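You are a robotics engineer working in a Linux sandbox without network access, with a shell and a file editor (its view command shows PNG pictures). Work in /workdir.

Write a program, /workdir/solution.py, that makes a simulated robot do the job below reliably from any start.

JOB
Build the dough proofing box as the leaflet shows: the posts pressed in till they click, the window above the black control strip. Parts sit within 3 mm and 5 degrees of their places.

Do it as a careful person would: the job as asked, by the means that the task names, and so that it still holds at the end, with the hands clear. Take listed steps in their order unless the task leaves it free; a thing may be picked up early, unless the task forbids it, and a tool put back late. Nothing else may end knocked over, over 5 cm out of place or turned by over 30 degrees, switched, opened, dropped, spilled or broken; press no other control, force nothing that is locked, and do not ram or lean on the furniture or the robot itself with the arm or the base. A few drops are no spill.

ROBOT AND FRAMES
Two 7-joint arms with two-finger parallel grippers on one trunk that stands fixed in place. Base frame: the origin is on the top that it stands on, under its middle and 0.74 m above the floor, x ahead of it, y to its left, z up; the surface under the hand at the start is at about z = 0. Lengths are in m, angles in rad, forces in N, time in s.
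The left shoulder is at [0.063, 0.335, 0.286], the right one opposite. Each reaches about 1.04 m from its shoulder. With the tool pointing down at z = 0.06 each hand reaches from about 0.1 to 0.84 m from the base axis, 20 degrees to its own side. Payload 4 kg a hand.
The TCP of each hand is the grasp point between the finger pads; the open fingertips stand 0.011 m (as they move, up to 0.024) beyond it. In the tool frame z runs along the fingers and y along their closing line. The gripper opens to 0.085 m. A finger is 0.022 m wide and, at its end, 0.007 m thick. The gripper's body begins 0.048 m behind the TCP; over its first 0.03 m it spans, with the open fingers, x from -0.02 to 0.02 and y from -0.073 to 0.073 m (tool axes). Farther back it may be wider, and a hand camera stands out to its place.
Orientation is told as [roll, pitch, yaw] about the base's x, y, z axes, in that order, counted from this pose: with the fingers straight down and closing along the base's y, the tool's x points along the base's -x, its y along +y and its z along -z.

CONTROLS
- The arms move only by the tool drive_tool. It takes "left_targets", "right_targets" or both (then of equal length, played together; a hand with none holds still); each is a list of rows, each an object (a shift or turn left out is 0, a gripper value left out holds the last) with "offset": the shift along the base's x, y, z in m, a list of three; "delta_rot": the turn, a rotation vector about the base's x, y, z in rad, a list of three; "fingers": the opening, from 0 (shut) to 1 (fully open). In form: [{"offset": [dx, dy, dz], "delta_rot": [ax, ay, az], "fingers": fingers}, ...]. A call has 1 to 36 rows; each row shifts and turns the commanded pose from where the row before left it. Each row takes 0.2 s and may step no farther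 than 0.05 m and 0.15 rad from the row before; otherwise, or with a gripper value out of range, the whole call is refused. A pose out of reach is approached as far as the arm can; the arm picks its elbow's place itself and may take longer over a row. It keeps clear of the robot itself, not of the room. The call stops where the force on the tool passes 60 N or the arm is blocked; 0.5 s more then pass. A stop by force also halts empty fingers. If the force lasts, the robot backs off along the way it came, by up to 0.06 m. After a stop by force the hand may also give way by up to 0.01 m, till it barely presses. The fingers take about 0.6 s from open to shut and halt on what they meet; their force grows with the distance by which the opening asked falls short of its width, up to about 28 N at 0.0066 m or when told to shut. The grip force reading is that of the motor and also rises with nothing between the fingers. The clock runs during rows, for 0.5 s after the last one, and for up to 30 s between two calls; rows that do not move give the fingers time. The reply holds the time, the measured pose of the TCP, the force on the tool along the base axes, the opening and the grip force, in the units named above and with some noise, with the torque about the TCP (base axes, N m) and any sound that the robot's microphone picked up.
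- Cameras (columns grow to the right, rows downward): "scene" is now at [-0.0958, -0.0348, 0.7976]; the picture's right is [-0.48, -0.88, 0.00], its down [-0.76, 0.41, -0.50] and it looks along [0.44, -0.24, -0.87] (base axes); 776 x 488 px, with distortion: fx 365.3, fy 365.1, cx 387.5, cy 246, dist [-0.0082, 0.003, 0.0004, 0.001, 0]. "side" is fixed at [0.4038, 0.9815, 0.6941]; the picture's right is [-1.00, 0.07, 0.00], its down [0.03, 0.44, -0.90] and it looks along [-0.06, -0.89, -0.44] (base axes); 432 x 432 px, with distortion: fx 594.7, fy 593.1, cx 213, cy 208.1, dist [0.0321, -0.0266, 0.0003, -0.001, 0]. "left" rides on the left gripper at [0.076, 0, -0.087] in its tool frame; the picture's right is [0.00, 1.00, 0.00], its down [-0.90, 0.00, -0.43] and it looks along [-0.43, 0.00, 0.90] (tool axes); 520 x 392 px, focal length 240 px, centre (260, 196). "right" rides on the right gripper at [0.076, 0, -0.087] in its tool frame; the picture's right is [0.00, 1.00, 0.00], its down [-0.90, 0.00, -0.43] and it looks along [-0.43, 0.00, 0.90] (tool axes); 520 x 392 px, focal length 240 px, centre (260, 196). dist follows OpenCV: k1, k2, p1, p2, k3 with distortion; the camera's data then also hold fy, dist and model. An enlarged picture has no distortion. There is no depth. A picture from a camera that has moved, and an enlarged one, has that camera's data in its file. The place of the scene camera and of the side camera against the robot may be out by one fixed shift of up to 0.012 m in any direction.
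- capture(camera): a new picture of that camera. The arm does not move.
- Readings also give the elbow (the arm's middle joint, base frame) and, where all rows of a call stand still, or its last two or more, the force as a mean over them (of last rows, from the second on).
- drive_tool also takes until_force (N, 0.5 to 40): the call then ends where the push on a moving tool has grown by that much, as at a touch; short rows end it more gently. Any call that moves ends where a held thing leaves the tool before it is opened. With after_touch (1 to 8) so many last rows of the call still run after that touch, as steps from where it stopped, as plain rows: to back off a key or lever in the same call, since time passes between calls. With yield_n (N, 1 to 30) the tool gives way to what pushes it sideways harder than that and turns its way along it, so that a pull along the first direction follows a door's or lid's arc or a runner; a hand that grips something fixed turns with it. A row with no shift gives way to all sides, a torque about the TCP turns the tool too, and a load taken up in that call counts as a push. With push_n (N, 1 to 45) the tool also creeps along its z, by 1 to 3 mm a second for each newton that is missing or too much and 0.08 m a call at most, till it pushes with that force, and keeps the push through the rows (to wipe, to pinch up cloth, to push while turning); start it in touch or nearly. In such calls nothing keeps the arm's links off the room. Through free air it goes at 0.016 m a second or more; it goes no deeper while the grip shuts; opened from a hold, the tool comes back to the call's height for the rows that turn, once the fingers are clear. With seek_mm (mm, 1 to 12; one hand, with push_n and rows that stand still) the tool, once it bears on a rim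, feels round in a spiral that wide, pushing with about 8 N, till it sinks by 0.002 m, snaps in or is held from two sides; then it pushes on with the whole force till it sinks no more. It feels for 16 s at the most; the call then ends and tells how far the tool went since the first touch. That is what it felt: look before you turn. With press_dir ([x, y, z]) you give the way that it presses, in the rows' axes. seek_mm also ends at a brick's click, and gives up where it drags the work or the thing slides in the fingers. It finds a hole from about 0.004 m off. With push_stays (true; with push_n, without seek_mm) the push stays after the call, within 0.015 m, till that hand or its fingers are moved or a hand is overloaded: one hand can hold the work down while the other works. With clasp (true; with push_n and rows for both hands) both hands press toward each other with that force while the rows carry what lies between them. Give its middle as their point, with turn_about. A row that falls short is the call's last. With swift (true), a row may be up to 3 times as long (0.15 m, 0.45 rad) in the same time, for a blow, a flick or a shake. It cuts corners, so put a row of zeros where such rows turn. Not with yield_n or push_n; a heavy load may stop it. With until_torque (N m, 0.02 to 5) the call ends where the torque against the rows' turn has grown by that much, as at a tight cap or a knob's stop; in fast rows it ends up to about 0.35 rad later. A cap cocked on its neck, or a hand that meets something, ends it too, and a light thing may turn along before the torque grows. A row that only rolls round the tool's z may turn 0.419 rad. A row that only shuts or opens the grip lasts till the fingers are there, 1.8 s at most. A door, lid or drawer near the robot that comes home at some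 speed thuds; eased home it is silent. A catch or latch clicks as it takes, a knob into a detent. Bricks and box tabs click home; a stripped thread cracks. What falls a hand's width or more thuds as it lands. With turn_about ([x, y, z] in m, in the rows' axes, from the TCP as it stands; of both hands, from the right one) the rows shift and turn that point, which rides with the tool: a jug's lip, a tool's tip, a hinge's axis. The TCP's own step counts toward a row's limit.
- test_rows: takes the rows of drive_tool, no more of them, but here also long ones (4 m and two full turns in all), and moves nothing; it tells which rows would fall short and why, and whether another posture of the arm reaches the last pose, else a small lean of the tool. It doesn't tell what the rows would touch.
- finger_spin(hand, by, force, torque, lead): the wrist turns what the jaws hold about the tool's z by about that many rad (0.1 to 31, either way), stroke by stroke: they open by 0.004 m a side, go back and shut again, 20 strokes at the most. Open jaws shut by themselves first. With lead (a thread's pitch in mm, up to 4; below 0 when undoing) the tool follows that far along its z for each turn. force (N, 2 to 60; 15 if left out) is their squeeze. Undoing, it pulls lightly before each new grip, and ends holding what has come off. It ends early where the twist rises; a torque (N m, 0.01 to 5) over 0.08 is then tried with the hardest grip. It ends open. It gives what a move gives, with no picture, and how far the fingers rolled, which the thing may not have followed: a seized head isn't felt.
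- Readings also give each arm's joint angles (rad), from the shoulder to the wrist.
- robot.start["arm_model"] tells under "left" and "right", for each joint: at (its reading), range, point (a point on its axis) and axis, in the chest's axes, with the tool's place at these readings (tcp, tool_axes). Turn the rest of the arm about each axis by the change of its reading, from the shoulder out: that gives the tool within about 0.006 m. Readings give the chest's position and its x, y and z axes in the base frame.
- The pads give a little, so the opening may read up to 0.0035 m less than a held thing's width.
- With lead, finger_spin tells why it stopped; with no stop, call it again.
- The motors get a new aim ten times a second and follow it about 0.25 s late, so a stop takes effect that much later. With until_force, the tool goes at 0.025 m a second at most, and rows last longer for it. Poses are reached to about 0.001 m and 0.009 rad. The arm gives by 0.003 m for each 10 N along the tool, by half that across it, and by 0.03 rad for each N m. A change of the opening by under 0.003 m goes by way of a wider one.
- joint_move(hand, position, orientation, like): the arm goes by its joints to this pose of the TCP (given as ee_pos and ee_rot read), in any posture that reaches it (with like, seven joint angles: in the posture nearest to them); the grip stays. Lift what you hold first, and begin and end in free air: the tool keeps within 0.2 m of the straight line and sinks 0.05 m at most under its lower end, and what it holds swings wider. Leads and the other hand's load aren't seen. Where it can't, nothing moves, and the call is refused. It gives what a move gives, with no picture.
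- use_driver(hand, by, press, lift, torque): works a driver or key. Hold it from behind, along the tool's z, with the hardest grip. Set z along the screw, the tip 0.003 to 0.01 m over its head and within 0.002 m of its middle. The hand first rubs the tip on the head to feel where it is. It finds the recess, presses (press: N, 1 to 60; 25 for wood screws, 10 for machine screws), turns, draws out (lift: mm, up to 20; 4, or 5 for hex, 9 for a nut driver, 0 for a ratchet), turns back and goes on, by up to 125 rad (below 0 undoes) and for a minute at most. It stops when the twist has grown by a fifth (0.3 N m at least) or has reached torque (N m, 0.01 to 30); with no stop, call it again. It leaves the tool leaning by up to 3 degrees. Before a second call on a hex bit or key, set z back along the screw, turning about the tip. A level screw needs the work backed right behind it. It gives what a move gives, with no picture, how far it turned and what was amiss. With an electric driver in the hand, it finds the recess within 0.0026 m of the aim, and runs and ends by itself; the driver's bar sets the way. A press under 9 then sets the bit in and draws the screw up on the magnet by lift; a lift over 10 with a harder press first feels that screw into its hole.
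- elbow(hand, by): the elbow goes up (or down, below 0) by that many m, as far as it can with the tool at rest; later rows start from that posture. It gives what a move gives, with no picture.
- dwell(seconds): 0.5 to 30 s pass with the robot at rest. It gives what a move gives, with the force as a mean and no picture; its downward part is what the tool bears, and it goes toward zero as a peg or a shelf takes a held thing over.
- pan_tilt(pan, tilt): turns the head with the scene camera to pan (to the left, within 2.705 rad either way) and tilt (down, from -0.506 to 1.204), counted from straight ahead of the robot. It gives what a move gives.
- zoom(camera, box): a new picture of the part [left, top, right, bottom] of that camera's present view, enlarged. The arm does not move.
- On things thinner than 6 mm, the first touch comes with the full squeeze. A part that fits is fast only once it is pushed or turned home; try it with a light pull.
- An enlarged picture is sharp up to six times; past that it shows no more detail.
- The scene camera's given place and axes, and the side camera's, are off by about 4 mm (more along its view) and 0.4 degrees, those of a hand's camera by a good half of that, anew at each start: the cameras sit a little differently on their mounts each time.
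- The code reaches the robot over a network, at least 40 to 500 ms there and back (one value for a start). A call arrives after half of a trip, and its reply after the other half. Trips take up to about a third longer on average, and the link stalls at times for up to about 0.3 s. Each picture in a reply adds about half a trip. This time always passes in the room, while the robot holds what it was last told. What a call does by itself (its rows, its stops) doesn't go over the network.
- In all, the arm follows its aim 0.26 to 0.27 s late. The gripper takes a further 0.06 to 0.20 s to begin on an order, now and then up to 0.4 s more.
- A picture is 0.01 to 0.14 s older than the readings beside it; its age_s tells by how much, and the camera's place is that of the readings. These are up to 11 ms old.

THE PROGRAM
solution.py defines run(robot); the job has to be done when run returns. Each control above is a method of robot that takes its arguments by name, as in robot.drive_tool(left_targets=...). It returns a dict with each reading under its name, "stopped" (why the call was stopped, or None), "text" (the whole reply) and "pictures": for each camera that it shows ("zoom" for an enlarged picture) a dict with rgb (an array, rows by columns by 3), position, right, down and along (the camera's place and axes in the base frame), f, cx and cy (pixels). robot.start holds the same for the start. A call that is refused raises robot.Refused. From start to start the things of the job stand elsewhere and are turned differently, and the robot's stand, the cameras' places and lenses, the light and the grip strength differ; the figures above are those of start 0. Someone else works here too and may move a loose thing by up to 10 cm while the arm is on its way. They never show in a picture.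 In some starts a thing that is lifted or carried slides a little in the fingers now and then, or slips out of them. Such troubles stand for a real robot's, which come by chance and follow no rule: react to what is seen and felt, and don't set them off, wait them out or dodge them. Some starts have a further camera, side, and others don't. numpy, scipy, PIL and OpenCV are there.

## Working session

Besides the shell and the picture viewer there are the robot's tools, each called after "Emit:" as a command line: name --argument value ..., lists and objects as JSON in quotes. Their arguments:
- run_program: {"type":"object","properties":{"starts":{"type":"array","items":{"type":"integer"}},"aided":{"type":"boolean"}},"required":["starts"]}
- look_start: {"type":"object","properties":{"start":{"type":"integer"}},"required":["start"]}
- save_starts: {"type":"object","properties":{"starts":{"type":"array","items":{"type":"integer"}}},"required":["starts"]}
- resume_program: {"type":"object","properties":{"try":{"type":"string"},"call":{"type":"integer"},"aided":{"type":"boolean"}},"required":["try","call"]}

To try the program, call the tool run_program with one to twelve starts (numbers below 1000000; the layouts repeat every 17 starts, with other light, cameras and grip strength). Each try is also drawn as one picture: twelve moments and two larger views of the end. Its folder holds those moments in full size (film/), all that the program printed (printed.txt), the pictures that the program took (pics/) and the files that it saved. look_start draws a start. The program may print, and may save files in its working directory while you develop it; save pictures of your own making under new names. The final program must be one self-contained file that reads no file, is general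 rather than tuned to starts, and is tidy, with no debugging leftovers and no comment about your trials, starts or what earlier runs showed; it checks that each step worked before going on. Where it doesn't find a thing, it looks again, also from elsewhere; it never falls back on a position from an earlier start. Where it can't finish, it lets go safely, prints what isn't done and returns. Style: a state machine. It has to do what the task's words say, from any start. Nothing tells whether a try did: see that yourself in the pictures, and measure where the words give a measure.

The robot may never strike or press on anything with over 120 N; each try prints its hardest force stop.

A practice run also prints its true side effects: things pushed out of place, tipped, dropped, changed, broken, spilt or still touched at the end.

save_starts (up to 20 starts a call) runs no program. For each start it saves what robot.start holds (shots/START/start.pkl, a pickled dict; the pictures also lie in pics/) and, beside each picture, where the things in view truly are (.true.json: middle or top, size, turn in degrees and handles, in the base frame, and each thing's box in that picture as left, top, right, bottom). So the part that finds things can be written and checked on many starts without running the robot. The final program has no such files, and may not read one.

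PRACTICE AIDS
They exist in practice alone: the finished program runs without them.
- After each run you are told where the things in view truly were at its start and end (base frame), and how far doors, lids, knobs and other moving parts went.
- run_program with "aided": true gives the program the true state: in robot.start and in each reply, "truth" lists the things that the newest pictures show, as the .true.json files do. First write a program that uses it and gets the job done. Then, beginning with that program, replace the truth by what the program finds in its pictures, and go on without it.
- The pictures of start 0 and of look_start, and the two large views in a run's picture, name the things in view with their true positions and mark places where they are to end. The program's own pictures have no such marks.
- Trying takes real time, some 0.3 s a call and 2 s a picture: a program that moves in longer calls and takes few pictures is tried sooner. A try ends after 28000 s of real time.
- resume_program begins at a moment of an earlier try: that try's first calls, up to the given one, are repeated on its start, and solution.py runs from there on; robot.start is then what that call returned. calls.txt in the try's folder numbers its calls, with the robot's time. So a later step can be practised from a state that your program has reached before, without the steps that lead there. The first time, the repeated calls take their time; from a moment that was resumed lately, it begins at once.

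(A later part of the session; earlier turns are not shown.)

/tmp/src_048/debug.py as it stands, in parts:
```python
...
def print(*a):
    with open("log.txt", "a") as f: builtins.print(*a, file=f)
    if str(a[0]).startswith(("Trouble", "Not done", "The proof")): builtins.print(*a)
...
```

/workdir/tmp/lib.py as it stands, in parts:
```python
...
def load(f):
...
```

View /workdir/runs/048_start1039/film.png

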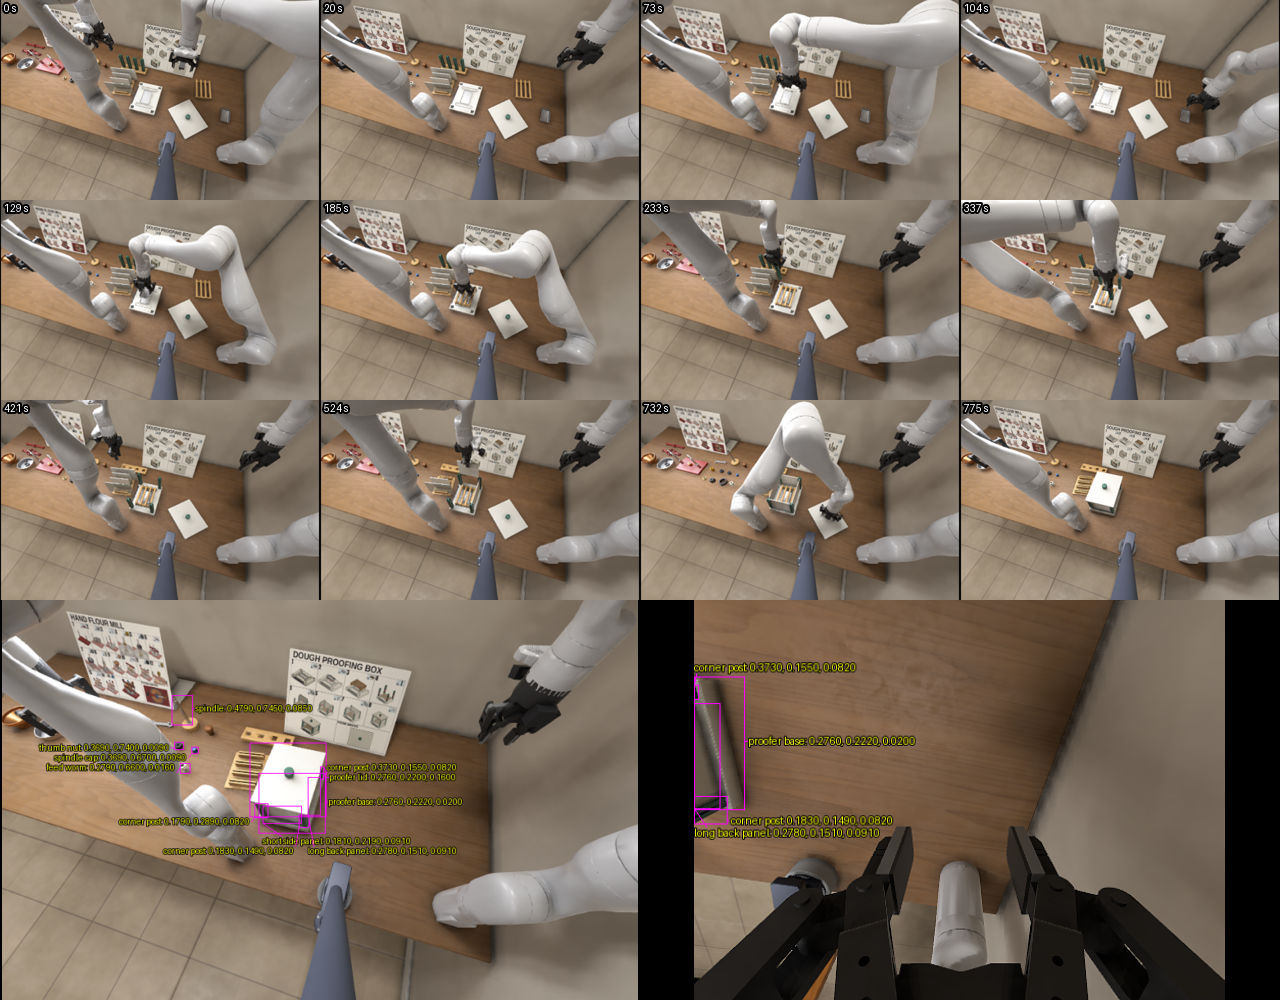

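```bash
cd /workdir && cat src/debug.py | head -150; grep -h "placed lid" runs/04[3-7]*/log.txt | head -60
```

```text
# ================= development hooks (not part of the final program)
import pickle, time, copy, traceback, builtins
np.set_printoptions(precision=4, suppress=True, linewidth=200)
D = type("D", (), dict(n=0, fits=[], state="", b=None, truth=[], t0=time.time(), cpu=0))
NAMES = {"base": "proofer base", "pan": "water pan", "rack": "slatted rack", "lid": "proofer lid", "post stand": "post stand", "panel stand": "panel stand",
         "post": "corner post", "back panel": "long back panel", "side panel": "short side panel", "window": "clear window panel"}
_log = []
def print(*a):
    with open("log.txt", "a") as f: builtins.print(*a, file=f)
    if str(a[0]).startswith(("Trouble", "Not done", "The proof")): builtins.print(*a)
_run = run
def run(robot):
    try:
        if "RESUME" in globals(): resume(robot)
        elif "main" in globals(): main(robot)
        else: _run(robot)
    except BaseException:
        print(traceback.format_exc()); builtins.print(traceback.format_exc()[-300:])
import io, base64, zlib
class Pk(pickle.Pickler):
    def persistent_id(self, o):
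        if o is D.b.link.robot: return "robot"
        if isinstance(o, (Kind, type)):
            for k, v in globals().items():
                if v is o and k not in ("Rotation",): return k
        if isinstance(o, np.ndarray) and o.ndim == 3 and o.size > 50000: return "zeros %d %d" % o.shape[:2]
def dump(b, state):
    f = io.BytesIO(); Pk(f).dump((b.__dict__, state, D.n, b.link.robot.start.get("arm_model") or D.model, D.truth)); open("s%03d_%s.pk" % (D.n, state), "wb").write(zlib.compress(f.getvalue()))
def undump(data, robot):
    u = pickle.Unpickler(io.BytesIO(zlib.decompress(data)))
    u.persistent_load = lambda k: robot if k == "robot" else np.zeros((*map(int, k.split()[1:]), 3), np.uint8) if k.startswith("zeros") else globals()[k]
    d, state, D.n, D.model, D.truth = u.load()
    rb = type("R", (), dict(start={**d["link"].readings, "arm_model": D.model, "pictures": {}}))
    b = D.b = Builder(rb); b.__dict__.update(d)
    for a in b.arms.values(): a.__dict__.setdefault("ways", [])
    return b, state
def resume(robot):
    def off(data):
        r = undump(base64.b64decode(data), robot)[0].link.readings
        return sum(np.linalg.norm(np.subtract(r[k], robot.start[k])) for k in ("left_joint angles", "right_joint angles")) + abs(r["clock"] - robot.start["clock"]) / 1000
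    b, state = undump(base64.b64decode(min(RESUME, key=off)), robot); D.first = D.n
    if "main" in globals(): main(robot, b)
    else: b.run(getattr(b, state))
def fmt(p):
    s = station(p); return "(%.4f %.4f %.4f y%.1f p%.1f" % (*s[:3], np.degrees(s[3]), np.degrees(s[4])) + (" r%.0f)" % np.degrees(s[5]) if abs(s[5]) > 0.03 else ")")
def versus(name, pose, h):
    L = [t for t in D.truth if t["name"] == NAMES[name.rstrip(" 1234")]]
    if not L: return ""
    c = apply(pose, (0, 0, h / 2)); t = min(L, key=lambda t: np.linalg.norm(c - t["centre"]))
    e = (np.array(t["centre"]) - c) @ pose[:3, :3] * 1e3
    return " TRUE-EST(%.1f %.1f %.1f y%.1f tilt%d)" % (*e, wrap(t["yaw"] - np.degrees(station(pose)[3]), 90), t["tilt"])
def hook(cls, name):
    def deco(f):
        old = getattr(cls, name)
        def new(self, *a, **k): return f(old, self, *a, **k)
        new.__name__ = name; setattr(cls, name, new)
    return deco
@hook(Link, "call")
def _(old, self, control, **a):
    r = old(self, control, **a); D.n += 1
    if "truth" in r and r.get("pictures"): D.truth = r["truth"]
    if control == "drive_tool":
        h = "left" if "left_targets" in a else "right"
        extra = [(k, v) for k, v in r.items() if k not in self.robot.start and "allow" not in k and "so far" not in k and not k.startswith("stopped")]
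        if r["stopped"] or extra or "until_force" in a or "push_n" in a or "fingers" in a[h + "_targets"][0] and len(a[h + "_targets"]) == 1:
            print("      #%d" % D.n, h[0], fmt(D.b.arms[h].pose), "F", r[h + "_wrist_force"], "T", r[h + "_torque"], "op", r[h + "_opening"], str(r["stopped"] or "")[:70], extra or "")
    return r
@hook(Eyes, "view")
def _(old, self, camera, shot, close=False):
    v = old(self, camera, shot, close); b = D.b
    part = b.todo[0].name if b.todo else "end"
    d = dict(shot={**shot, "rgb": cv2.imencode(".png", np.asarray(shot["rgb"]))[1]}, camera=camera, close=close, mount=self.mounts[camera].copy(), truth=D.truth,
             readings={k: x for k, x in self.link.readings.items() if k not in ("pictures", "text", "truth")}, model=self.link.robot.start.get("arm_model") or D.model,
             where=copy.deepcopy(b.world.where), leaflets=list(b.world.leaflets), parts=[(p.holder, p.offset.copy()) for p in b.world.parts], part=part, state=D.state,
             plan=None)
    pickle.dump(d, open("v%03d_%s_%s_%s.pkl" % (D.n, part.replace(" ", ""), D.state, camera), "wb"))
    return v
_fit, _search = fit, search
def fit(*a, **k):
    D.fit = _fit(*a, **k); D.fits.append(D.fit); return D.fit
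def search(*a, **k):
    D.search = _search(*a, **k); return D.search
def height(w, thing):
    return {"base": BASE_SIZE, **STANDS}[thing][2] if thing in ("base", *STANDS) else w.on(thing)[0].kind.size[2]
@hook(World, "find")
def _(old, self, thing, view, reach=None):
    r = old(self, thing, view, reach)
    print("    #%d find" % D.n, thing, reach, "%.2f" % D.search[1], (fmt(self.where[thing]) + versus(thing, self.where[thing], height(self, thing))) if r else "NO"); return r
@hook(World, "measure")
def _(old, self, thing, view, **k):
    r = old(self, thing, view, **k)
    print("    #%d measure" % D.n, thing, "%.2f/%d w%.2f" % (D.fit.support, D.fit.count, D.fit.weakest), np.round(D.fit.values * 1e3, 1), versus(thing, D.fit.pose, height(self, thing))); return r
@hook(World, "find_room")
def _(old, self, view):
    r = old(self, view); print("    room", r, fmt(self.where["table"]), [fmt(p) for p in self.leaflets]); return r
@hook(Builder, "measure_hold")
def _(old, self, *a):
    D.fits = []; r = old(self, *a); p = self.part
    if not D.fits: self.eyes.look(self.arm.side, self.world.part_boxes([p], 0.015))
    nominal = self.arm.pose @ inverse(p.grip); h = self.world.pose(p)
    print("    #%d hold" % D.n, "%.2f" % max([f.support for f in D.fits] + [0]), "" if len(D.fits) < 12 else "WIDE", "" if r else "UNSEEN", "nominal", versus(p.name, nominal, p.kind.size[2]), "fit", versus(p.name, h, p.kind.size[2]), "p%.1f" % np.degrees(station(inverse(nominal) @ h)[4]))
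    if D.state == "align" and EXTRA: self.eyes.look("scene", self.world.part_boxes([p], 0.03))
    return r
@hook(Builder, "calibrate_on")
def _(old, self, arm, thing):
    r = old(self, arm, thing); print("    mount", arm.side, thing, r, "%.2f/%d" % (D.fit.support, D.fit.count), np.round(self.eyes.mounts[arm.side] * 1e3, 2), versus(thing, self.world.where[thing], height(self.world, thing))); return r
@hook(World, "spot")
def _(old, self, part, views):
    r = old(self, part, views); print("    #%d spot" % D.n, *[fmt(p @ part.kind.centre) + versus(part.name, p, part.kind.size[2]) for p in r]); return r
@hook(World, "confirm")
def _(old, self, part, views, pose):
    r = old(self, part, views, pose); p = D.fit.pose
    print("    #%d confirm" % D.n, r, "%.2f/%d" % (D.fit.support, D.fit.count), fmt(p @ part.kind.centre), "tilt %.0f" % np.degrees(tilt(p)), versus(part.name, p, part.kind.size[2]),
          ["%.2f" % groove_contrast(views, q) for q in (p, p @ POST.upended)] if part.kind is POST else ""); return r
EXTRA = False
_names = list(Builder.__dict__)
for _name in [n for n in _names[_names.index("survey"):] if not n.startswith("_") and n != "next_part"]:
    @hook(Builder, _name)
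    def _(old, self, name=_name):
        D.state, D.b = name, self
        print("#%d t=%.0f real=%.0f %s %s" % (D.n, self.link.readings["clock"], time.time() - D.t0, name.upper(), self.todo[0].name if self.todo else ""))
        if D.n - getattr(D, "first", 0) > globals().get("LIMIT", 1300): raise SystemExit("call limit")
        if name in ("choose", "lost", "recover", "experiment", "locate", "carry", "hand_over"): dump(self, name)
        for f in globals().get("BEFORE", []): f(self, name)
        try: r = old(self)
        except Trouble: raise
        except Exception:
            print("Trouble: BUG", traceback.format_exc()[-700:]); raise
        if name in ("choose", "carry") and self.todo and self.plan.arm and (name == "choose" or r.__name__ == "hand_over"):
            print("    plan", type(self.plan).__name__, self.plan.arm.side, "cost %.2f" % self.plan.cost, *[k + fmt(v) for k, v in self.plan._asdict().items() if np.shape(v) == (4, 4)] if type(self.plan) is not Raising else ("backstop", fmt(self.plan.backstop), "hinge", fmt(self.plan.hinge.pose), self.plan.hinge[1:]), getattr(self.plan, "shift", ""))
        if name == "carry" and r.__name__ == "align": print("    seat", fmt(self.place), "hand", fmt(self.arm.pose))
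        if name in ("seat", "press") and self.part.holder in self.arms: print("    over seat %.1f" % (1e3 * self.height_over_seat()), self.link.clicked)
        if name == "retry": print("    nudge", self.nudge * 1e3, "aim error", inverse(self.world.where["base"] @ self.place)[:2] @ self.world.pose(self.part)[:, 3] * 1e3)
        if name == "tamp": print("    tamp", self.home, "%.1f" % (1e3 * room_left(self.world.part_boxes([self.part]), hand_balls(0), self.arm.pose)))
        if name == "check":
            p = self.part; print("    placed", p.name, versus(p.name, self.world.pose(p), p.kind.size[2]), "fit %.2f/%d" % (D.fit.support, D.fit.count), np.round(D.fit.values * 1e3, 1))
        return r
@hook(World, "slip_of")
def _(old, self, part, view):
    D.fits = []; r = old(self, part, view); f = max(D.fits, key=lambda f: f.count)
    print("    #%d slip" % D.n, None if r is None else np.round(r * [1e3, 1e3, 57.3], 1), "%.2f/%d w%.2f" % (f.support, f.count, f.weakest), versus(part.name, self.pose(part), part.kind.size[2])); return r
    placed lid  TRUE-EST(-0.6 0.5 0.0 y-0.4 tilt0) fit 1.00/139 [-0.2 -0.2  0.3 -1. ]
    placed lid  TRUE-EST(-1.6 0.6 0.0 y-0.2 tilt0) fit 1.00/96 [-0.5  0.4 -0.   1.8]
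    placed lid  TRUE-EST(-1.1 0.9 0.0 y0.4 tilt0) fit 1.00/150 [0.  0.2 0.2 1.9]
    placed lid  TRUE-EST(-1.1 1.8 0.0 y-0.1 tilt0) fit 1.00/138 [-0.5  1.1  0.1  1.4]
    placed lid  TRUE-EST(0.1 -0.3 0.0 y-0.2 tilt0) fit 1.00/132 [-0.4  0.1  0.1 -1.8]
    placed lid  TRUE-EST(-0.1 -0.5 0.0 y0.3 tilt0) fit 1.00/144 [ 0.3 -0.8  0.2 -0.5]
    placed lid  TRUE-EST(0.8 -0.9 0.0 y0.4 tilt0) fit 1.00/150 [ 0.  -0.4  0.1 -3.1]
    placed lid  TRUE-EST(-1.7 0.4 0.0 y0.3 tilt0) fit 1.00/135 [-2.4 -0.2  0.1  5.3]
    placed lid  TRUE-EST(-0.3 2.0 0.0 y0.6 tilt0) fit 1.00/150 [-0.6  0.5  0.2  1.5]
    placed lid  TRUE-EST(0.3 1.5 0.0 y0.3 tilt0) fit 1.00/150 [ 0.8  0.9  0.3 -2.7]
    placed lid  TRUE-EST(-1.7 0.5 0.0 y-0.1 tilt0) fit 1.00/138 [-0.5  0.6  0.1 -0.8]
    placed lid  TRUE-EST(0.2 -1.0 0.0 y-0.4 tilt0) fit 1.00/150 [ 1.8 -1.  -0.   0.5]
    placed lid  TRUE-EST(-0.3 0.4 0.0 y0.5 tilt0) fit 1.00/150 [-0.2  0.3  0.1  1.7]
    placed lid  TRUE-EST(0.7 -0.1 0.0 y0.0 tilt0) fit 1.00/135 [ 0.9 -1.3  0.1 -5.7]
    placed lid  TRUE-EST(1.1 0.8 0.0 y-0.4 tilt0) fit 0.95/142 [ 1.6 -0.5 -0.  -3.5]
    placed lid  TRUE-EST(-0.1 0.4 0.0 y0.5 tilt0) fit 1.00/134 [0.2 0.9 0.1 4.1]
    placed lid  TRUE-EST(-0.2 -0.5 0.0 y-0.2 tilt0) fit 1.00/125 [-0.6 -0.7  0.2  2. ]
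    placed lid  TRUE-EST(0.3 0.6 0.0 y0.3 tilt0) fit 1.00/139 [-0.3 -1.   0.2  2.3]
    placed lid  TRUE-EST(-1.3 0.0 0.0 y0.1 tilt0) fit 1.00/145 [ 0.6 -0.6  0.   4.3]
    placed lid  TRUE-EST(1.0 -0.6 0.0 y0.3 tilt0) fit 1.00/144 [ 0.4 -0.   0.  -1.1]
    placed lid  TRUE-EST(-1.3 -0.5 0.0 y0.1 tilt0) fit 1.00/133 [-0.1  0.1  0.2  2.8]
    placed lid  TRUE-EST(0.7 -0.3 0.0 y-0.5 tilt0) fit 1.00/150 [-0.4  0.1  0.1 -5.6]
    placed lid  TRUE-EST(0.4 -0.7 0.0 y-0.2 tilt0) fit 1.00/150 [ 0.2 -0.4  0.1  2.6]
    placed lid  TRUE-EST(1.0 1.3 0.0 y0.2 tilt0) fit 1.00/150 [ 0.4 -0.   0.1  4.1]
    placed lid  TRUE-EST(-0.0 -0.0 0.0 y-0.0 tilt0) fit 1.00/139 [ 0.5 -0.3  0.4  3.7]
    placed lid  TRUE-EST(1.1 -0.7 0.0 y0.5 tilt0) fit 1.00/132 [0.5 0.2 0.  2.2]
    placed lid  TRUE-EST(-1.4 0.9 0.0 y0.2 tilt0) fit 1.00/150 [-0.7  0.3  0.3  1.8]
    placed lid  TRUE-EST(-0.8 0.3 0.0 y-0.2 tilt0) fit 1.00/150 [-0.6  0.9  0.1 -1.3]
    placed lid  TRUE-EST(0.0 -0.6 0.0 y0.5 tilt0) fit 1.00/144 [ 0.7 -0.4  0.1  1.4]
    placed lid  TRUE-EST(0.3 -0.1 0.0 y-0.6 tilt0) fit 1.00/148 [-0.7 -0.1  0.2 -5.4]
    placed lid  TRUE-EST(-0.0 -1.0 0.0 y-0.3 tilt0) fit 1.00/137 [ 0.2  0.3  0.1 -1.8]
    placed lid  TRUE-EST(0.7 -0.6 0.0 y0.1 tilt0) fit 1.00/103 [-0.3 -1.  -0.   3.7]
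    placed lid  TRUE-EST(-1.5 -0.1 0.0 y-0.3 tilt0) fit 1.00/150 [-0.8 -0.1  0.1 -0.8]
```

```bash
cd /workdir && sed -n 1,30p src/3_things.py; sed -n 60,200p src/3_things.py; sed -n 270,348p src/3_things.py
```

```text
# ---------------------------------------------------------------- the things, and how they look

BASE_SIZE = (0.2242, 0.1742, 0.039)
BASE_TOP = 0.034
SOCKET_X, SOCKET_Y, SOCKET_HALF, SOCKET_FLOOR = 0.095, 0.070, 0.0103, 0.014
STRIP_Y = -0.0795
POST_SIZE, POST_CORE, POST_FOOT = (0.0197, 0.0197, 0.135), 0.0043, 0.02
POST_TOP = SOCKET_FLOOR + POST_SIZE[2]
PANEL_HEIGHT, PANEL_THICKNESS, LONG_PANEL, SHORT_PANEL = 0.1145, 0.004, 0.179, 0.129
PAN_SIZE, PAN_ROUNDING = (0.095, 0.056, 0.016), 0.009
RACK_SIZE = (0.152, 0.106, 0.030)
SLATS, SLAT_HALF, SLAT_FOOT = (-0.047, -0.0157, 0.0157, 0.047), 0.006, 0.021
LID_SIZE = (0.223, 0.173, 0.038)
LID_PLUG, LID_TOP = 0.008, 0.0108
POST_STAND_SIZE = (0.21, 0.0593, 0.026)
PANEL_STAND_SIZE = (0.14, 0.164, 0.03)
SLOT_FLOOR, RIB_SIZE, RIBS_SIZE = 0.008, (0.104, 0.018, 0.03), (0.104, 0.144, 0.03)
POST_SLOTS = (-0.0825, -0.0275, 0.0275, 0.0825)
PANEL_SLOTS = (-0.063, -0.021, 0.021, 0.063)
LEAFLET_WIDTH, LEAFLET_LENGTH, LEAFLET_SLOPE = 0.42, 0.3, 1.085
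TABLE_DEPTH, TABLE_TOP = 0.8, Box(frame(z=-0.5), np.array([3, 3, 0.5]))
SIDES = np.array([(1, 0, 0), (-1, 0, 0), (0, 1, 0), (0, -1, 0)])


def table_cues(margin):
    """The table's right, back and front edges, counted from its back right corner."""
    right = grid(np.linspace(-0.76, -0.04, 20), 0, 0)
    back = grid(0, np.linspace(0.04, 1.3, 25), 0)
    front = back - [TABLE_DEPTH, 0, 0]
    beside = np.concatenate([sockets * [1, 0.6, 1], sockets * [0.65, 1, 1]])
    return [Cue(COOL, 0.35, *outline(BASE_SIZE[0] / 2, BASE_SIZE[1] / 2, (0, BASE_TOP), margin)),
            Cue(LIGHT, 0.35, beside, np.tile(sockets, (2, 1)))]


def corner_cues(margin):
    """The tops of the four posts on the base, and the slats of the rack between them."""
    tops = grid(both(SOCKET_X), both(SOCKET_Y), POST_TOP)
    blocks = (tops[:, None] + grid(both(1), both(1), 0) * max(0.0085 - margin, 0.002)).reshape(-1, 3)
    slats, ends = grid(spread(0.05, 5), SLATS, BASE_TOP + RACK_SIZE[2]), grid(both(1), SLATS, BASE_TOP + RACK_SIZE[2])
    return [Cue(GREEN, 0.15, blocks, stacked(blocks, grid(both(0.025), both(0.025), 0))),
            Cue(WARM, 0.3, *[stacked(slats, grid(0, both(aside), 0)) for aside in (max(SLAT_HALF - margin, 0), 0.0157)]),
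            Cue(WARM, 0.3, ends * [RACK_SIZE[0] / 2 - margin, 1, 1], ends * [RACK_SIZE[0] / 2 + margin, 1, 1])]


def strip_cues():
    strip = grid(spread(0.06, 9), (STRIP_Y - BASE_SIZE[1] / 2) / 2, BASE_TOP)
    return [Cue(LIGHT, 1.0, strip * [1, -1, 1], strip)]


def lid_cues(margin):
    around = grid(both(0.035), both(0.035), LID_TOP)
    knob = grid(both(0.005), both(0.005), LID_SIZE[2] - 0.004)
    return [Cue(COOL, 0.35, *outline(LID_SIZE[0] / 2, LID_SIZE[1] / 2, LID_TOP, margin)),
            Cue(GREEN, 0.25, knob, around)]


def pan_cues(margin):
    inner, outer = outline(PAN_SIZE[0] / 2, PAN_SIZE[1] / 2, (0.004, PAN_SIZE[2]), margin)
    return [Cue(COOL, 0.35, inner[side], outer[side]) for side in (slice(0, 14, 2), slice(1, 14, 2), slice(14, 24))]


def rack_cues(margin):
    along, top = spread(0.05, 5), RACK_SIZE[2]
    slats = grid(along, SLATS, top)
    ends = grid(both(1), SLATS, 1)
    half = RACK_SIZE[0] / 2
    return [Cue(LIGHT, 0.35, slats, slats + [0, 0.0157, 0]), Cue(LIGHT, 0.35, slats, slats - [0, 0.0157, 0]),
            Cue(LIGHT, 0.35, ends * [half - margin, 1, top], stacked(ends * [half + margin, 1, top], grid(0, 0, (0, -top)))),
            Cue(YELLOW, 0.06, slats, slats * [1, 0, 0] + np.sign(slats) * [0, 0.09, 0])]


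def post_stand_cues(slots):
    """The stand with posts in these slots."""
    def model(margin):
        posts = grid(slots, 0, np.linspace(0.04, 0.135, 6))
        half = np.array(POST_STAND_SIZE) / 2
        return [Cue(GREEN, 0.35, posts, stacked(posts, [(0.0275, 0, 0), (-0.0275, 0, 0), (0, 0.03, 0), (0, -0.03, 0)])),
                Cue(LIGHT, 0.25, *outline(half[0], half[1], POST_STAND_SIZE[2], margin))]
    return model


def panel_stand_cues(panels):
    """The stand with white panels, given as (slot, length), in it."""
    def model(margin):
        top = SLOT_FLOOR + PANEL_HEIGHT
        cues = [Cue(LIGHT, 0.15, *outline(PANEL_STAND_SIZE[0] / 2, PANEL_STAND_SIZE[1] / 2, SLOT_FLOOR, margin))]
        for slot, length in panels:
            rim = grid(spread(length / 2 - margin, 8), slot, top)
            face = grid(both(length / 2 - margin), slot, np.linspace(0.07, top - 0.005, 3))
            cues.append(Cue(BLUE, 0.15, np.concatenate([rim, rim, face]),
                            np.concatenate([rim + [0, 0.013, 0], rim - [0, 0.013, 0],
                                            face + np.sign(face) * [2 * margin, 0, 0]])))
        return cues
    return model


def upper(outward):
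    return outward[2] > 0


def top_edges(size, tint, trim=0.004, radius=0.0):
    """The upper edges that outline a block of this size."""
    high = np.array(size) * [0.5, 0.5, 1]
    return lambda eye: silhouette(high * [-1, -1, 0], high, eye, tint, trim, radius, keep=upper)


def base_edges(eye):
    """The base's upper outline, the black strip's inner edge and the near rims of the sockets."""
    high = np.array([BASE_SIZE[0] / 2, BASE_SIZE[1] / 2, BASE_TOP])
    edges = silhouette(high * [-1, -1, 0], high, eye, BLUE, 0.006, 0.003, keep=lambda out: out[2] > 0 and out[1] >= 0)
    edges.append(edge((-0.07, STRIP_Y, BASE_TOP), (0.07, STRIP_Y, BASE_TOP), (0, -1, 0), LIGHT))
    for socket in grid(both(SOCKET_X), both(SOCKET_Y), BASE_TOP):
        for side in SIDES:
            if (eye - socket) @ side > SOCKET_HALF:
                middle, along = socket + SOCKET_HALF * side, 0.008 * np.cross(side, (0, 0, 1))
                edges.append(edge(middle - along, middle + along, -side, LIGHT, spacing=0.003))
    return edges


def rack_edges(eye):
    half, top = RACK_SIZE[0] / 2, RACK_SIZE[2]
    return [line for y in SLATS
            for line in silhouette((-half, y - SLAT_HALF, SLAT_FOOT), (half, y + SLAT_HALF, top), eye,
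                                   (0.7, 0.5, -1.2), spacing=0.0027, keep=lambda out: out[2] > 0 or out[1] == 0)]


def post_edges(eye, buried=0.0):
    """A post's sides, and the corner blocks and the core at its top. Of one in a hand also the near face's two ends."""
    half, top, tint = POST_SIZE[0] / 2, POST_SIZE[2], (-1, 0, 0)
    edges = silhouette((-half, -half, buried), (half, half, top), eye, tint, spacing=0.004, keep=lambda out: out[2] == 0)
    for side in SIDES:
        along, up, spans = np.cross(side, (0, 0, 1)), np.array([0, 0, top]), []
        blocks = [(half * side + up, *span) for span in ((-0.009, -0.0055), (0.0055, 0.009))]
        core = [(POST_CORE * side + up, -0.003, 0.003)]
        if eye @ side < half:
            spans = [(*span, tint) for span in blocks + core * bool(eye @ side < -0.02)]
        elif eye @ side > 0.02 and not buried:
            spans = [(*span, (0, 0, 0)) for span in blocks + core] + [(0.0094 * side, -0.008, 0.008, tint)]
            groove_end = half * side + [0, 0, POST_FOOT]
            edges.append(edge(groove_end - 0.002 * along, groove_end + 0.002 * along, (0, 0, 1), (1, 1, 1), spacing=0.0007))
        edges += [edge(middle + first * along, middle + last * along, side, change, spacing=0.001)
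                  for middle, first, last, change in spans]
    return edges


def pan_edges(eye):
    """The pan's rounded rim: its outer edge, or its inner one where the eye sees the wall from outside."""
    straight = np.array([*(np.array(PAN_SIZE[:2]) / 2 - PAN_ROUNDING), 0])
    edges = []
    for angle in np.radians(np.arange(0, 360, 30)):
        side, along = np.round(frame(yaw=angle)[:3, :2].T, 6)
        middle = straight * np.sign(side) + PAN_ROUNDING * side + [0, 0, PAN_SIZE[2] - 0.0003]
        inner = (eye - middle) @ side > 0
        middle -= (0.0016 if inner else 0.0008) * side
        reach = along * (0.002 if along[:2].all() else np.abs(along) @ straight)
        edges.append(edge(middle - reach, middle + reach, side, (0, -inner.astype(int), 0), spacing=0.003))
    return edges


def lid_edges(eye):
    high = np.array([LID_SIZE[0] / 2, LID_SIZE[1] / 2, LID_TOP])
    return silhouette((-high[0], -high[1], LID_PLUG), high, eye, BLUE, 0.004)


def panel_edges(length):
    """A panel's outline and the two ends of its top."""
    high = np.array([length / 2, PANEL_THICKNESS / 2, PANEL_HEIGHT])
    ends = [edge(high * [side, -0.3, 1], high * [side, 0.3, 1], (side, 0, 0), spacing=0.0001) for side in both(1)]
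    return lambda eye: ends + silhouette(high * [-1, -1, 0], high, eye, (0, 0, 0), trim=0.005, spacing=0.003)

        return frame(z=self.size[2] / 2)

    @property
    def upended(self):
        return self.centre @ frame(pitch=np.pi) @ inverse(self.centre)

    @property
    def flips(self):
        """The ways up in which it is the same."""
        return np.array([np.eye(4), self.upended] if self in PANELS else [np.eye(4)])

    @property
    def rise(self):
        """How far above a grip the hand has to be able to stand."""
        return max(self.entry + 0.03, self.look_height) + 0.01

    @property
    def slender(self):
        """Whether it may fall over, and may be passed from hand to hand."""
        return self is POST or self in PANELS

    def laid_flat(self, pose):
        """The nearest pose in which it lies on the table with its thinnest way up."""
        middle = pose @ self.centre
        axis = np.argmax((np.abs(middle[2, :3]) + 1) * np.isclose(self.size, min(self.size)))
        up = middle[:3, axis] * np.copysign(1, middle[2, axis])
        turn = unit(np.cross(up, (0, 0, 1))) * np.arccos(min(up[2], 1))
        return rigid((*middle[:2, 3], min(self.size) / 2), turn) @ frame(*-middle[:3, 3]) @ pose


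PAN = Kind(PAN_SIZE, pan_edges, plate_shape(PAN_SIZE, PAN_SIZE[2]),
           0.022, 0.056, 0.078, 2, 2, (0, -0.02, 0.02), 0.12, 0.039, 0.012, 4)
RACK = Kind(RACK_SIZE, rack_edges, RACK_SHAPE, 0.039, 0.0435, 0.050, 2, 2, (0, -0.02, 0.02), 0.15, 0.039, 0.008, 4)
POST = Kind(POST_SIZE, post_edges, POST_SHAPE, 0.125, 0.02, 0.04, 4, 4, (0,), 0.12, BASE_TOP, 0.013, 9)
LONG, SHORT = (Kind((length, PANEL_THICKNESS, PANEL_HEIGHT), panel_edges(length), panel_shape(length),
                    0.106, PANEL_THICKNESS, 0.032, 2, 2, (0, -0.015, 0.015), 0.13, POST_TOP, 0.033, 6)
               for length in (LONG_PANEL, SHORT_PANEL))
LID = Kind(LID_SIZE, lid_edges, plate_shape(LID_SIZE, LID_TOP), 0.040, 0.029, 0.064, 12, 2, (0,), 0.2, POST_TOP, 0.004, 5)
PANELS = (LONG, SHORT)
LID_SEAT = POST_TOP - LID_PLUG


@dataclass(eq=False)
class Part:
    """A part lies at `offset` in the frame of its `holder`: itself, a stand, the base or a hand."""
    name: str
    kind: Kind
    seats: list
    holder: str
    offset: np.ndarray
    grip: np.ndarray = None     # the pose in its frame at which a hand took it
    astray: bool = False        # it has lain, or been jolted, otherwise than it was set out


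def solid(kind, pose):
    """The boxes that closely enclose a part."""
    sizes = [(*LID_SIZE[:2], LID_TOP), (LID.width, LID.width, LID_SIZE[2])] if kind is LID else [kind.size]
    return [block(pose, size) for size in sizes]


def parts_in_order():
    """The parts in the order of the leaflet's steps, each with the seats that suit it in the base's frame."""
    def loose(name, kind, height):
        return Part(name, kind, [frame(z=height)], name, np.eye(4))

    def panel(name, kind, slot, *seats):
        return Part(name, kind, [frame(x, y, BASE_TOP, yaw) for x, y, yaw in seats],
                    "panel stand", frame(0, PANEL_SLOTS[slot], SLOT_FLOOR))

    sockets = list(frame(*grid(both(SOCKET_X), both(SOCKET_Y), SOCKET_FLOOR).T))
    sides = [(x, 0, np.pi / 2) for x in both(SOCKET_X)]
    return [loose("pan", PAN, BASE_TOP), loose("rack", RACK, BASE_TOP),
            *[Part(f"post {number}", POST, sockets, "post stand", frame(x, 0, SLOT_FLOOR))
              for number, x in enumerate(POST_SLOTS[::-1], 1)],
            panel("back panel", LONG, 3, (0, SOCKET_Y, 0)),
            panel("side panel 1", SHORT, 2, *sides), panel("side panel 2", SHORT, 1, *sides),
            panel("window", LONG, 0, (0, -SOCKET_Y, 0)),
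            loose("lid", LID, LID_SEAT)]
```

```bash
cd /workdir && cat tmp/lib.py; cat > tmp/q10.py <<'P'
import glob, pickle, sys, numpy as np
sys.path.insert(0,'/workdir')
import solution as S
np.set_printoptions(precision=1, suppress=True, linewidth=200)
rows=[]
for d in sorted(glob.glob('/workdir/runs/04[0-7]*')):
    fs=sorted(glob.glob(d+'/v*_lid_check_*.pkl'))
    if not fs: continue
    v=pickle.load(open(fs[-1],'rb'))
    T={t['name']:t for t in v['truth']}
    if 'proofer lid' not in T or 'proofer base' not in T: continue
    lid,base=np.array(T['proofer lid']['centre'][:2]),np.array(T['proofer base']['centre'][:2])
    est=v['where']['base'][:2,3]
    cam=v['camera']; r=v['readings']; yaw=r[cam+'_ee_rot'][2]+np.pi
    R=np.array([[np.cos(yaw),-np.sin(yaw)],[np.sin(yaw),np.cos(yaw)]])
    w=sorted(glob.glob(d+'/v*_window_check_*.pkl'))
    print(d[-12:],cam,w[-1].split('_')[-1][:-4] if w else '-', 'lid-base',(lid-base)*1e3,'base-est',(base-est)*1e3,'lid-est',(lid-est)*1e3,'hand',(lid-est)@R*1e3, 'yaw %.0f'%np.degrees(yaw))
    rows.append([*(lid-base),*(base-est),*(lid-est),*((lid-est)@R)])
rows=np.array(rows)*1e3
np.set_printoptions(precision=2)
print(len(rows),rows.mean(0),rows.std(0))
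P
python3 tmp/q10.py
```

```text
import sys,pickle,time,glob,copy,os
exec(''.join(open(f).read() for f in sorted(glob.glob('/workdir/src/[1-9]_*.py'))))
np.set_printoptions(precision=3,suppress=True,linewidth=200)
NAMES = {"base": "proofer base", "pan": "water pan", "rack": "slatted rack", "lid": "proofer lid", "post stand": "post stand", "panel stand": "panel stand",
         "post": "corner post", "back panel": "long back panel", "side panel": "short side panel", "window": "clear window panel"}
def fmt(p):
    s = station(p); return "(%.4f %.4f %.4f y%.1f p%.1f)" % (*s[:3], np.degrees(s[3]), np.degrees(s[4]))
def versus(T,name, pose, h):
    L = [t for t in T if t["name"] == NAMES[name.rstrip(" 1234")]]
    if not L: return ""
    c = apply(pose, (0, 0, h / 2)); t = min(L, key=lambda t: np.linalg.norm(c - t["centre"]))
    e = (np.array(t["centre"]) - c) @ pose[:3, :3] * 1e3
    return " T-E(%.1f %.1f %.1f y%.1f tilt%d)" % (*e, wrap(t["yaw"] - np.degrees(station(pose)[3]), 90), t["tilt"])
class S: pass
def load(f):
    if not os.path.exists(f): f=sorted(glob.glob('/workdir/runs/'+f.replace(':','*/v')+'*.pkl'))[0]
    d=pickle.load(open(f,'rb')); s=S(); s.d=d; s.f=f
    d['shot']['rgb']=cv2.imdecode(d['shot']['rgb'],1)
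    rb=S(); rb.start={**d['readings'],'arm_model':d['model'],'pictures':{}}
    s.b=b=Builder(rb); w=s.w=b.world; w.where=d['where']; w.leaflets=d['leaflets']
    for p,(h,o) in zip(w.parts,d['parts']): p.holder,p.offset=h,o
    b.eyes.mounts[d['camera']]=d['mount']; s.v=b.eyes.view(d['camera'],d['shot'],d.get('close',False)); s.T=d['truth']
    s.part=([p for p in w.parts if p.name==d['part']] or [None])[0]
    if s.part: b.todo=w.parts[w.parts.index(s.part):]
    return s
def canvas(s,k=2,mask=True):
    img=np.clip(s.v.rgb[:,:,::-1],0,255).astype('u1'); s.k=k
    img=cv2.resize(img,None,fx=k,fy=k,interpolation=cv2.INTER_CUBIC)
    if mask:
        c,_=cv2.findContours(cv2.resize(s.v.hidden,None,fx=k,fy=k,interpolation=cv2.INTER_NEAREST),cv2.RETR_LIST,cv2.CHAIN_APPROX_SIMPLE); cv2.drawContours(img,c,-1,(255,0,255),1)
    cv2.putText(img,'/'.join(s.f.split('/')[-2:])[:-4],(3,14),0,0.5,(0,0,255),1); s.img=img; return img
def dots(s,pix,col,r=1):
    for p in pix:
        if np.isfinite(p).all() and np.abs(p).max()<9999: cv2.circle(s.img,tuple(np.round((p*s.k-0.5)*16).astype(int)),int(r*16),col,-1,cv2.LINE_AA,4)
def edges(s,model,pose,reach=0.003,screens=()):
    E=Edges(*map(np.concatenate,zip(*model(apply(inverse(pose),s.v.eye)))))
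    dots(s,s.v.project(apply(pose,E.point)),(0,255,0),0.8)
    if reach: dots(s,trace(s.v,model,pose,reach,screens)[1],(0,0,255),0.8)
def wire(s,b,col=(255,128,0)):
    P=s.v.project(apply(b.pose,grid(both(1),both(1),both(1))*b.half))*s.k
    for i in range(8):
        for k in(1,2,4):
            if not i&k: cv2.line(s.img,tuple(np.clip(P[i],-9999,9999).astype(int)),tuple(np.clip(P[i|k],-9999,9999).astype(int)),col,1)
def tile(ims,cols,out='/workdir/tmp/a.png'):
    H=max(i.shape[0] for i in ims); W=max(i.shape[1] for i in ims); M=np.zeros(((len(ims)+cols-1)//cols*H,cols*W,3),np.uint8)
    for k,i in enumerate(ims): r,c=divmod(k,cols); M[r*H:r*H+i.shape[0],c*W:c*W+i.shape[1]]=i
    cv2.imwrite(out,M)
def tpose(s,name):
    L=[t for t in s.T if t['name']==NAMES[name]]
    return L and frame(*L[0]['centre'][:2],0,np.radians(L[0]['yaw']))
/041_start86 right right lid-base [1. 1.] base-est [-0.2 -0.4] lid-est [0.8 0.6] hand [ 0.5 -0.9] yaw 97
/041_start87 left left lid-base [0. 0.] base-est [-0.3 -0.1] lid-est [-0.3 -0.1] hand [-0.  -0.3] yaw 301
/041_start91 left right lid-base [-1.  0.] base-est [0.5 0.2] lid-est [-0.5  0.2] hand [-0.5 -0.1] yaw 330
/041_start95 right right lid-base [ 1. -1.] base-est [0.4 0.3] lid-est [ 1.4 -0.7] hand [ 1.5 -0.4] yaw 346
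/041_start97 right right lid-base [ 0. -1.] base-est [-0.8  0.1] lid-est [-0.8 -0.9] hand [ 1.  -0.7] yaw 262
43_start1008 right left lid-base [ 1. -1.] base-est [-0.3  1.3] lid-est [0.7 0.3] hand [ 0.7 -0.1] yaw 32
43_start1011 right right lid-base [ 1. -2.] base-est [0.5 1.2] lid-est [ 1.5 -0.8] hand [ 1.6 -0.6] yaw 353
43_start1015 right right lid-base [-1. -1.] base-est [ 1.3 -0.3] lid-est [ 0.3 -1.3] hand [1.3 0.5] yaw 261
/043_start92 left right lid-base [ 1. -2.] base-est [-0.8 -0.1] lid-est [ 0.2 -2.1] hand [2.1 0.1] yaw 273
/043_start93 left right lid-base [-1.  0.] base-est [1.  0.3] lid-est [-0.   0.3] hand [-0.2  0.2] yaw 322
/043_start94 right right lid-base [ 0. -1.] base-est [-0.5  1.1] lid-est [-0.5  0.1] hand [-0.3  0.3] yaw 31
/043_start95 right right lid-base [1. 0.] base-est [ 0.1 -0.7] lid-est [ 1.1 -0.7] hand [ 1.2 -0.4] yaw 346
/043_start96 right left lid-base [-1. -1.] base-est [-0.7  0.6] lid-est [-1.7 -0.4] hand [-1.2 -1.3] yaw 328
/043_start97 right right lid-base [ 0. -1.] base-est [-1.  -0.7] lid-est [-1.  -1.7] hand [ 1.9 -0.7] yaw 262
044_start103 right right lid-base [2. 0.] base-est [-0.6  0.6] lid-est [1.4 0.6] hand [ 0.5 -1.4] yaw 97
044_start104 left left lid-base [ 1. -1.] base-est [0.8 0.5] lid-est [ 1.8 -0.5] hand [1.3 1.3] yaw 298
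044_start105 left right lid-base [-1.  2.] base-est [ 0.6 -1.1] lid-est [-0.4  0.9] hand [-1.  -0.2] yaw 278
044_start107 right left lid-base [1. 1.] base-est [-0.5 -0.9] lid-est [0.5 0.1] hand [ 0.5 -0.2] yaw 41
044_start109 left right lid-base [1. 0.] base-est [-0.4 -0.4] lid-est [ 0.6 -0.4] hand [0.7 0.3] yaw 303
044_start115 left right lid-base [0. 0.] base-est [-1.2 -0.8] lid-est [-1.2 -0.8] hand [ 1.3 -0.6] yaw 236
/044_start91 left right lid-base [-1.  0.] base-est [0.9 0.4] lid-est [-0.1  0.4] hand [-0.3  0.3] yaw 330
045_start102 right left lid-base [ 0. -1.] base-est [-0.3  0.6] lid-est [-0.3 -0.4] hand [ 0.1 -0.5] yaw 309
045_start118 right right lid-base [1. 0.] base-est [-1.6  0.1] lid-est [-0.6  0.1] hand [-0.   0.6] yaw 75
045_start120 left right lid-base [1. 0.] base-est [-0.3 -1. ] lid-est [ 0.7 -1. ] hand [0.7 1.1] yaw 247
045_start123 right left lid-base [2. 0.] base-est [-1.1  0.7] lid-est [0.9 0.7] hand [1.  0.6] yaw 7
045_start125 left right lid-base [-1. -1.] base-est [-0.3  0.5] lid-est [-1.3 -0.5] hand [-0.9 -1.1] yaw 330
045_start129 right right lid-base [0. 0.] base-est [ 0.7 -0.1] lid-est [ 0.7 -0.1] hand [0.7 0. ] yaw 345
045_start131 right right lid-base [0. 0.] base-est [0.1 0.7] lid-est [0.1 0.7] hand [-0.8  0. ] yaw 262
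045_start133 left right lid-base [0. 0.] base-est [-1.7  0.2] lid-est [-1.7  0.2] hand [-0.3 -1.6] yaw 276
47_start1019 right right lid-base [1. 1.] base-est [-1. -1.] lid-est [ 0. -0.] hand [-0. -0.] yaw 76
047_start136 right right lid-base [ 2. -1.] base-est [-1.3 -0. ] lid-est [ 0.7 -1. ] hand [ 1.2 -0.1] yaw 307
047_start137 left right lid-base [ 0. -2.] base-est [0.2 0.3] lid-est [ 0.2 -1.7] hand [1.5 0.8] yaw 247
047_start139 left right lid-base [ 1. -1.] base-est [-0.1  0.8] lid-est [ 0.9 -0.2] hand [0.7 0.6] yaw 308
047_start140 right left lid-base [ 1. -1.] base-est [-0.5  0.8] lid-est [ 0.5 -0.2] hand [ 0.5 -0.3] yaw 6
047_start141 right left lid-base [-1.  0.] base-est [ 0.8 -0.2] lid-est [-0.2 -0.2] hand [-0.3  0.1] yaw 63
047_start143 left right lid-base [-1. -2.] base-est [0.5 1.1] lid-est [-0.5 -0.9] hand [ 0.9 -0.5] yaw 273
047_start144 right right lid-base [0. 1.] base-est [-0.6 -0.3] lid-est [-0.6  0.7] hand [-0.3  0.9] yaw 22
047_start150 left right lid-base [ 1. -1.] base-est [-0.1 -0.2] lid-est [ 0.9 -1.2] hand [1.2 0.8] yaw 273
38 [ 0.32 -0.42 -0.21  0.1   0.11 -0.32  0.48 -0.09] [0.92 0.91 0.73 0.64 0.87 0.73 0.83 0.68]
```

```bash
cd /workdir && for s in 047_start136 047_start137 047_start143 045_start123 044_start104 043_start92; do echo == $s; tac runs/$s/log.txt | awk '{print} /CARRY lid/{exit}' | tac | cut -c1-190 | grep -v "^#"; done
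```

```text
== 047_start136
    seat (0.0000 0.0000 0.1410 y180.0 p-0.0) hand (0.2640 -0.2491 0.2233 y-52.6 p8.3)
    #541 hold 0.98   nominal  TRUE-EST(-0.1 0.2 -0.1 y0.6 tilt0) fit  TRUE-EST(-0.1 -0.3 -0.2 y0.7 tilt0) p-0.1
      #543 r (0.2653 -0.2492 0.1965 y-52.5 p8.8) F [0.0, -0.5, -1.3] T [0.0, -0.01, -0.01] op 0.0295  
      #547 r (0.2642 -0.2496 0.1829 y-52.5 p8.3) F [0.3, 0.3, -2.3] T [0.0, 0.02, -0.01] op 0.0295  
      #548 r (0.2646 -0.2490 0.1823 y-52.5 p8.5) F [0.7, 0.1, -2.3] T [-0.04, 0.01, 0.0] op 0.0295 stopped in row 6 (right hand): the force on the tool changed by as muc 
    over seat 0.2 False
      #549 r (0.2646 -0.2492 0.1823 y-52.5 p8.5) F [-0.6, 0.2, 0.7] T [-0.03, 0.0, -0.05] op 0.0644  [('left_mean force', [0.04, -0.03, 0.25]), ('right_mean force', [0.1, -0.01, -0.13])]
    placed lid  TRUE-EST(1.1 -0.7 0.0 y0.5 tilt0) fit 1.00/132 [0.5 0.2 0.  2.2]
The proofing box is built.
== 047_start137
    seat (0.0000 0.0000 0.1410 y0.0 p-0.0) hand (0.3134 -0.0462 0.2242 y-112.8 p-8.4)
    #509 hold 1.00   nominal  TRUE-EST(0.3 0.2 -0.0 y-0.2 tilt0) fit  TRUE-EST(-0.2 1.6 -0.4 y-0.1 tilt0) p0.2
      #511 l (0.3129 -0.0496 0.1944 y-113.3 p-8.4) F [-0.1, 0.0, -1.9] T [0.0, 0.0, 0.0] op 0.0296  
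      #515 l (0.3132 -0.0494 0.1828 y-113.3 p-8.4) F [0.2, 1.0, -1.1] T [-0.01, -0.11, 0.02] op 0.0296  
      #516 l (0.3133 -0.0496 0.1827 y-113.3 p-8.4) F [0.0, -0.1, -2.3] T [0.0, 0.01, 0.0] op 0.0296 stopped in row 6 (left hand): the force on the tool changed by as much 
    over seat 0.9 False
      #517 l (0.3126 -0.0495 0.1829 y-112.8 p-8.4) F [-0.3, 0.3, 0.5] T [0.01, -0.03, 0.01] op 0.065  [('left_mean force', [-0.09, 0.23, -0.27]), ('right_mean force', [0.08, 0.1, 0.22])]
    placed lid  TRUE-EST(-1.4 0.9 0.0 y0.2 tilt0) fit 1.00/150 [-0.7  0.3  0.3  1.8]
The proofing box is built.
== 047_start143
    seat (0.0000 0.0000 0.1410 y0.0 p-0.0) hand (0.2413 0.0447 0.2243 y-86.7 p0.4)
    #505 hold 1.00   nominal  TRUE-EST(-0.3 0.0 0.7 y-0.3 tilt0) fit  TRUE-EST(-0.3 -0.8 -0.2 y-0.4 tilt0) p-0.5
      #507 l (0.2388 0.0442 0.1932 y-86.7 p0.1) F [-0.8, -0.3, -1.4] T [0.0, 0.01, 0.01] op 0.0298  
      #511 l (0.2400 0.0441 0.1810 y-86.9 p0.1) F [-0.4, 0.1, -1.7] T [0.03, 0.03, -0.03] op 0.0298 stopped in row 15 (left hand): the force on the tool changed by as muc 
    over seat 0.9 False
      #512 l (0.2402 0.0440 0.1812 y-86.9 p0.1) F [-1.1, 0.2, 0.7] T [0.01, -0.02, 0.01] op 0.0649  [('left_mean force', [-0.19, 0.28, -0.32]), ('right_mean force', [0.22, -0.24, -0.21])]
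    placed lid  TRUE-EST(-0.0 -1.0 0.0 y-0.3 tilt0) fit 1.00/137 [ 0.2  0.3  0.1 -1.8]
The proofing box is built.
== 045_start123
    seat (0.0000 0.0000 0.1410 y180.0 p-0.0) hand (0.2781 -0.3519 0.2244 y6.3 p-0.3)
    #449 hold 1.00   nominal  TRUE-EST(-0.3 0.1 -1.4 y-0.3 tilt0) fit  TRUE-EST(0.1 -0.5 -0.9 y-0.4 tilt0) p-0.0
      #451 r (0.2795 -0.3552 0.1948 y6.8 p0.1) F [-0.1, -0.2, -2.6] T [-0.02, -0.04, 0.0] op 0.0296  
      #455 r (0.2798 -0.3537 0.1824 y6.5 p0.1) F [-2.9, 0.4, -1.2] T [0.11, 0.03, 0.07] op 0.0296  
      #456 r (0.2798 -0.3532 0.1822 y6.5 p-0.2) F [-2.5, 0.7, -0.7] T [0.04, 0.12, -0.04] op 0.0296 stopped in row 5 (right hand): the force on the tool changed by as muc 
    over seat 0.7 False
      #457 r (0.2798 -0.3533 0.1819 y6.5 p-0.3) F [-0.2, 0.3, 0.0] T [-0.01, -0.01, -0.01] op 0.0647  [('left_mean force', [0.06, 0.1, 0.17]), ('right_mean force', [-0.2, 0.29, -0.25])]
    placed lid  TRUE-EST(1.0 -0.6 0.0 y0.3 tilt0) fit 1.00/144 [ 0.4 -0.   0.  -1.1]
The proofing box is built.
== 044_start104
    seat (0.0000 0.0000 0.1410 y0.0 p-0.0) hand (0.2743 0.2229 0.2226 y-58.7 p-0.4)
    #426 hold 0.92   nominal  TRUE-EST(-0.6 0.8 0.4 y-0.3 tilt1) fit  TRUE-EST(-0.4 -0.6 -0.5 y-0.1 tilt1) p-0.1
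      #428 l (0.2733 0.2232 0.1952 y-58.6 p0.0) F [0.0, -0.8, -3.2] T [-0.01, 0.01, 0.01] op 0.0293  
      #432 l (0.2752 0.2219 0.1903 y-58.7 p0.3) F [-0.8, 0.3, 2.5] T [-0.05, -0.04, 0.05] op 0.0293 stopped in row 8 (left hand): the force on the tool changed by as much 
    #433 hold 1.00   nominal  TRUE-EST(-0.8 1.0 -1.3 y2.7 tilt0) fit  TRUE-EST(-0.8 -0.2 -0.6 y-0.2 tilt0) p-0.1
    over seat 8.6 False
    nudge [0. 0.] aim error [-0.8989  0.3338]
    #435 hold 1.00   nominal  TRUE-EST(-1.0 0.4 -0.8 y2.7 tilt1) fit  TRUE-EST(-1.1 -0.7 -0.1 y-0.2 tilt1) p-0.1
      #437 l (0.2741 0.2224 0.1959 y-61.9 p-0.1) F [0.3, -1.0, -1.5] T [-0.03, 0.01, -0.01] op 0.0293  
      #441 l (0.2747 0.2219 0.1829 y-61.5 p0.2) F [0.0, 0.3, -1.5] T [-0.02, 0.0, 0.03] op 0.0293  
      #442 l (0.2749 0.2221 0.1825 y-61.4 p0.2) F [-0.2, -0.2, -1.8] T [-0.01, -0.01, 0.02] op 0.0293 stopped in row 5 (left hand): the force on the tool changed by as much 
    over seat 0.8 False
      #443 l (0.2749 0.2221 0.1826 y-61.9 p0.2) F [0.3, -0.9, -0.2] T [-0.02, 0.02, -0.01] op 0.0646  [('left_mean force', [-0.01, -0.1, -0.43]), ('right_mean force', [0.11, -0.24, -0.08])]
    placed lid  TRUE-EST(-1.7 0.5 0.0 y-0.1 tilt0) fit 1.00/138 [-0.5  0.6  0.1 -0.8]
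The proofing box is built.
== 043_start92
    seat (0.0000 0.0000 0.1410 y180.0 p-0.0) hand (0.2412 0.0464 0.2222 y-86.7 p0.2)
    #436 hold 1.00   nominal  TRUE-EST(-0.0 0.5 -0.2 y-0.3 tilt0) fit  TRUE-EST(-0.4 0.4 -0.5 y-0.2 tilt0) p-0.1
      #438 l (0.2408 0.0467 0.1941 y-87.2 p0.2) F [-0.2, -0.6, -1.4] T [-0.05, -0.02, -0.01] op 0.0299  
      #442 l (0.2411 0.0455 0.1816 y-87.0 p-0.2) F [0.8, 1.1, -1.4] T [0.0, 0.05, 0.04] op 0.0299 stopped in row 16 (left hand): the force on the tool changed by as muc 
    over seat 0.9 False
      #443 l (0.2411 0.0454 0.1816 y-87.0 p-0.2) F [-0.3, -0.1, 0.0] T [-0.02, -0.01, 0.01] op 0.064  [('left_mean force', [-0.25, 0.11, -0.63]), ('right_mean force', [0.07, 0.07, -0.08])]
    placed lid  TRUE-EST(-1.1 1.8 0.0 y-0.1 tilt0) fit 1.00/138 [-0.5  1.1  0.1  1.4]
The proofing box is built.
```

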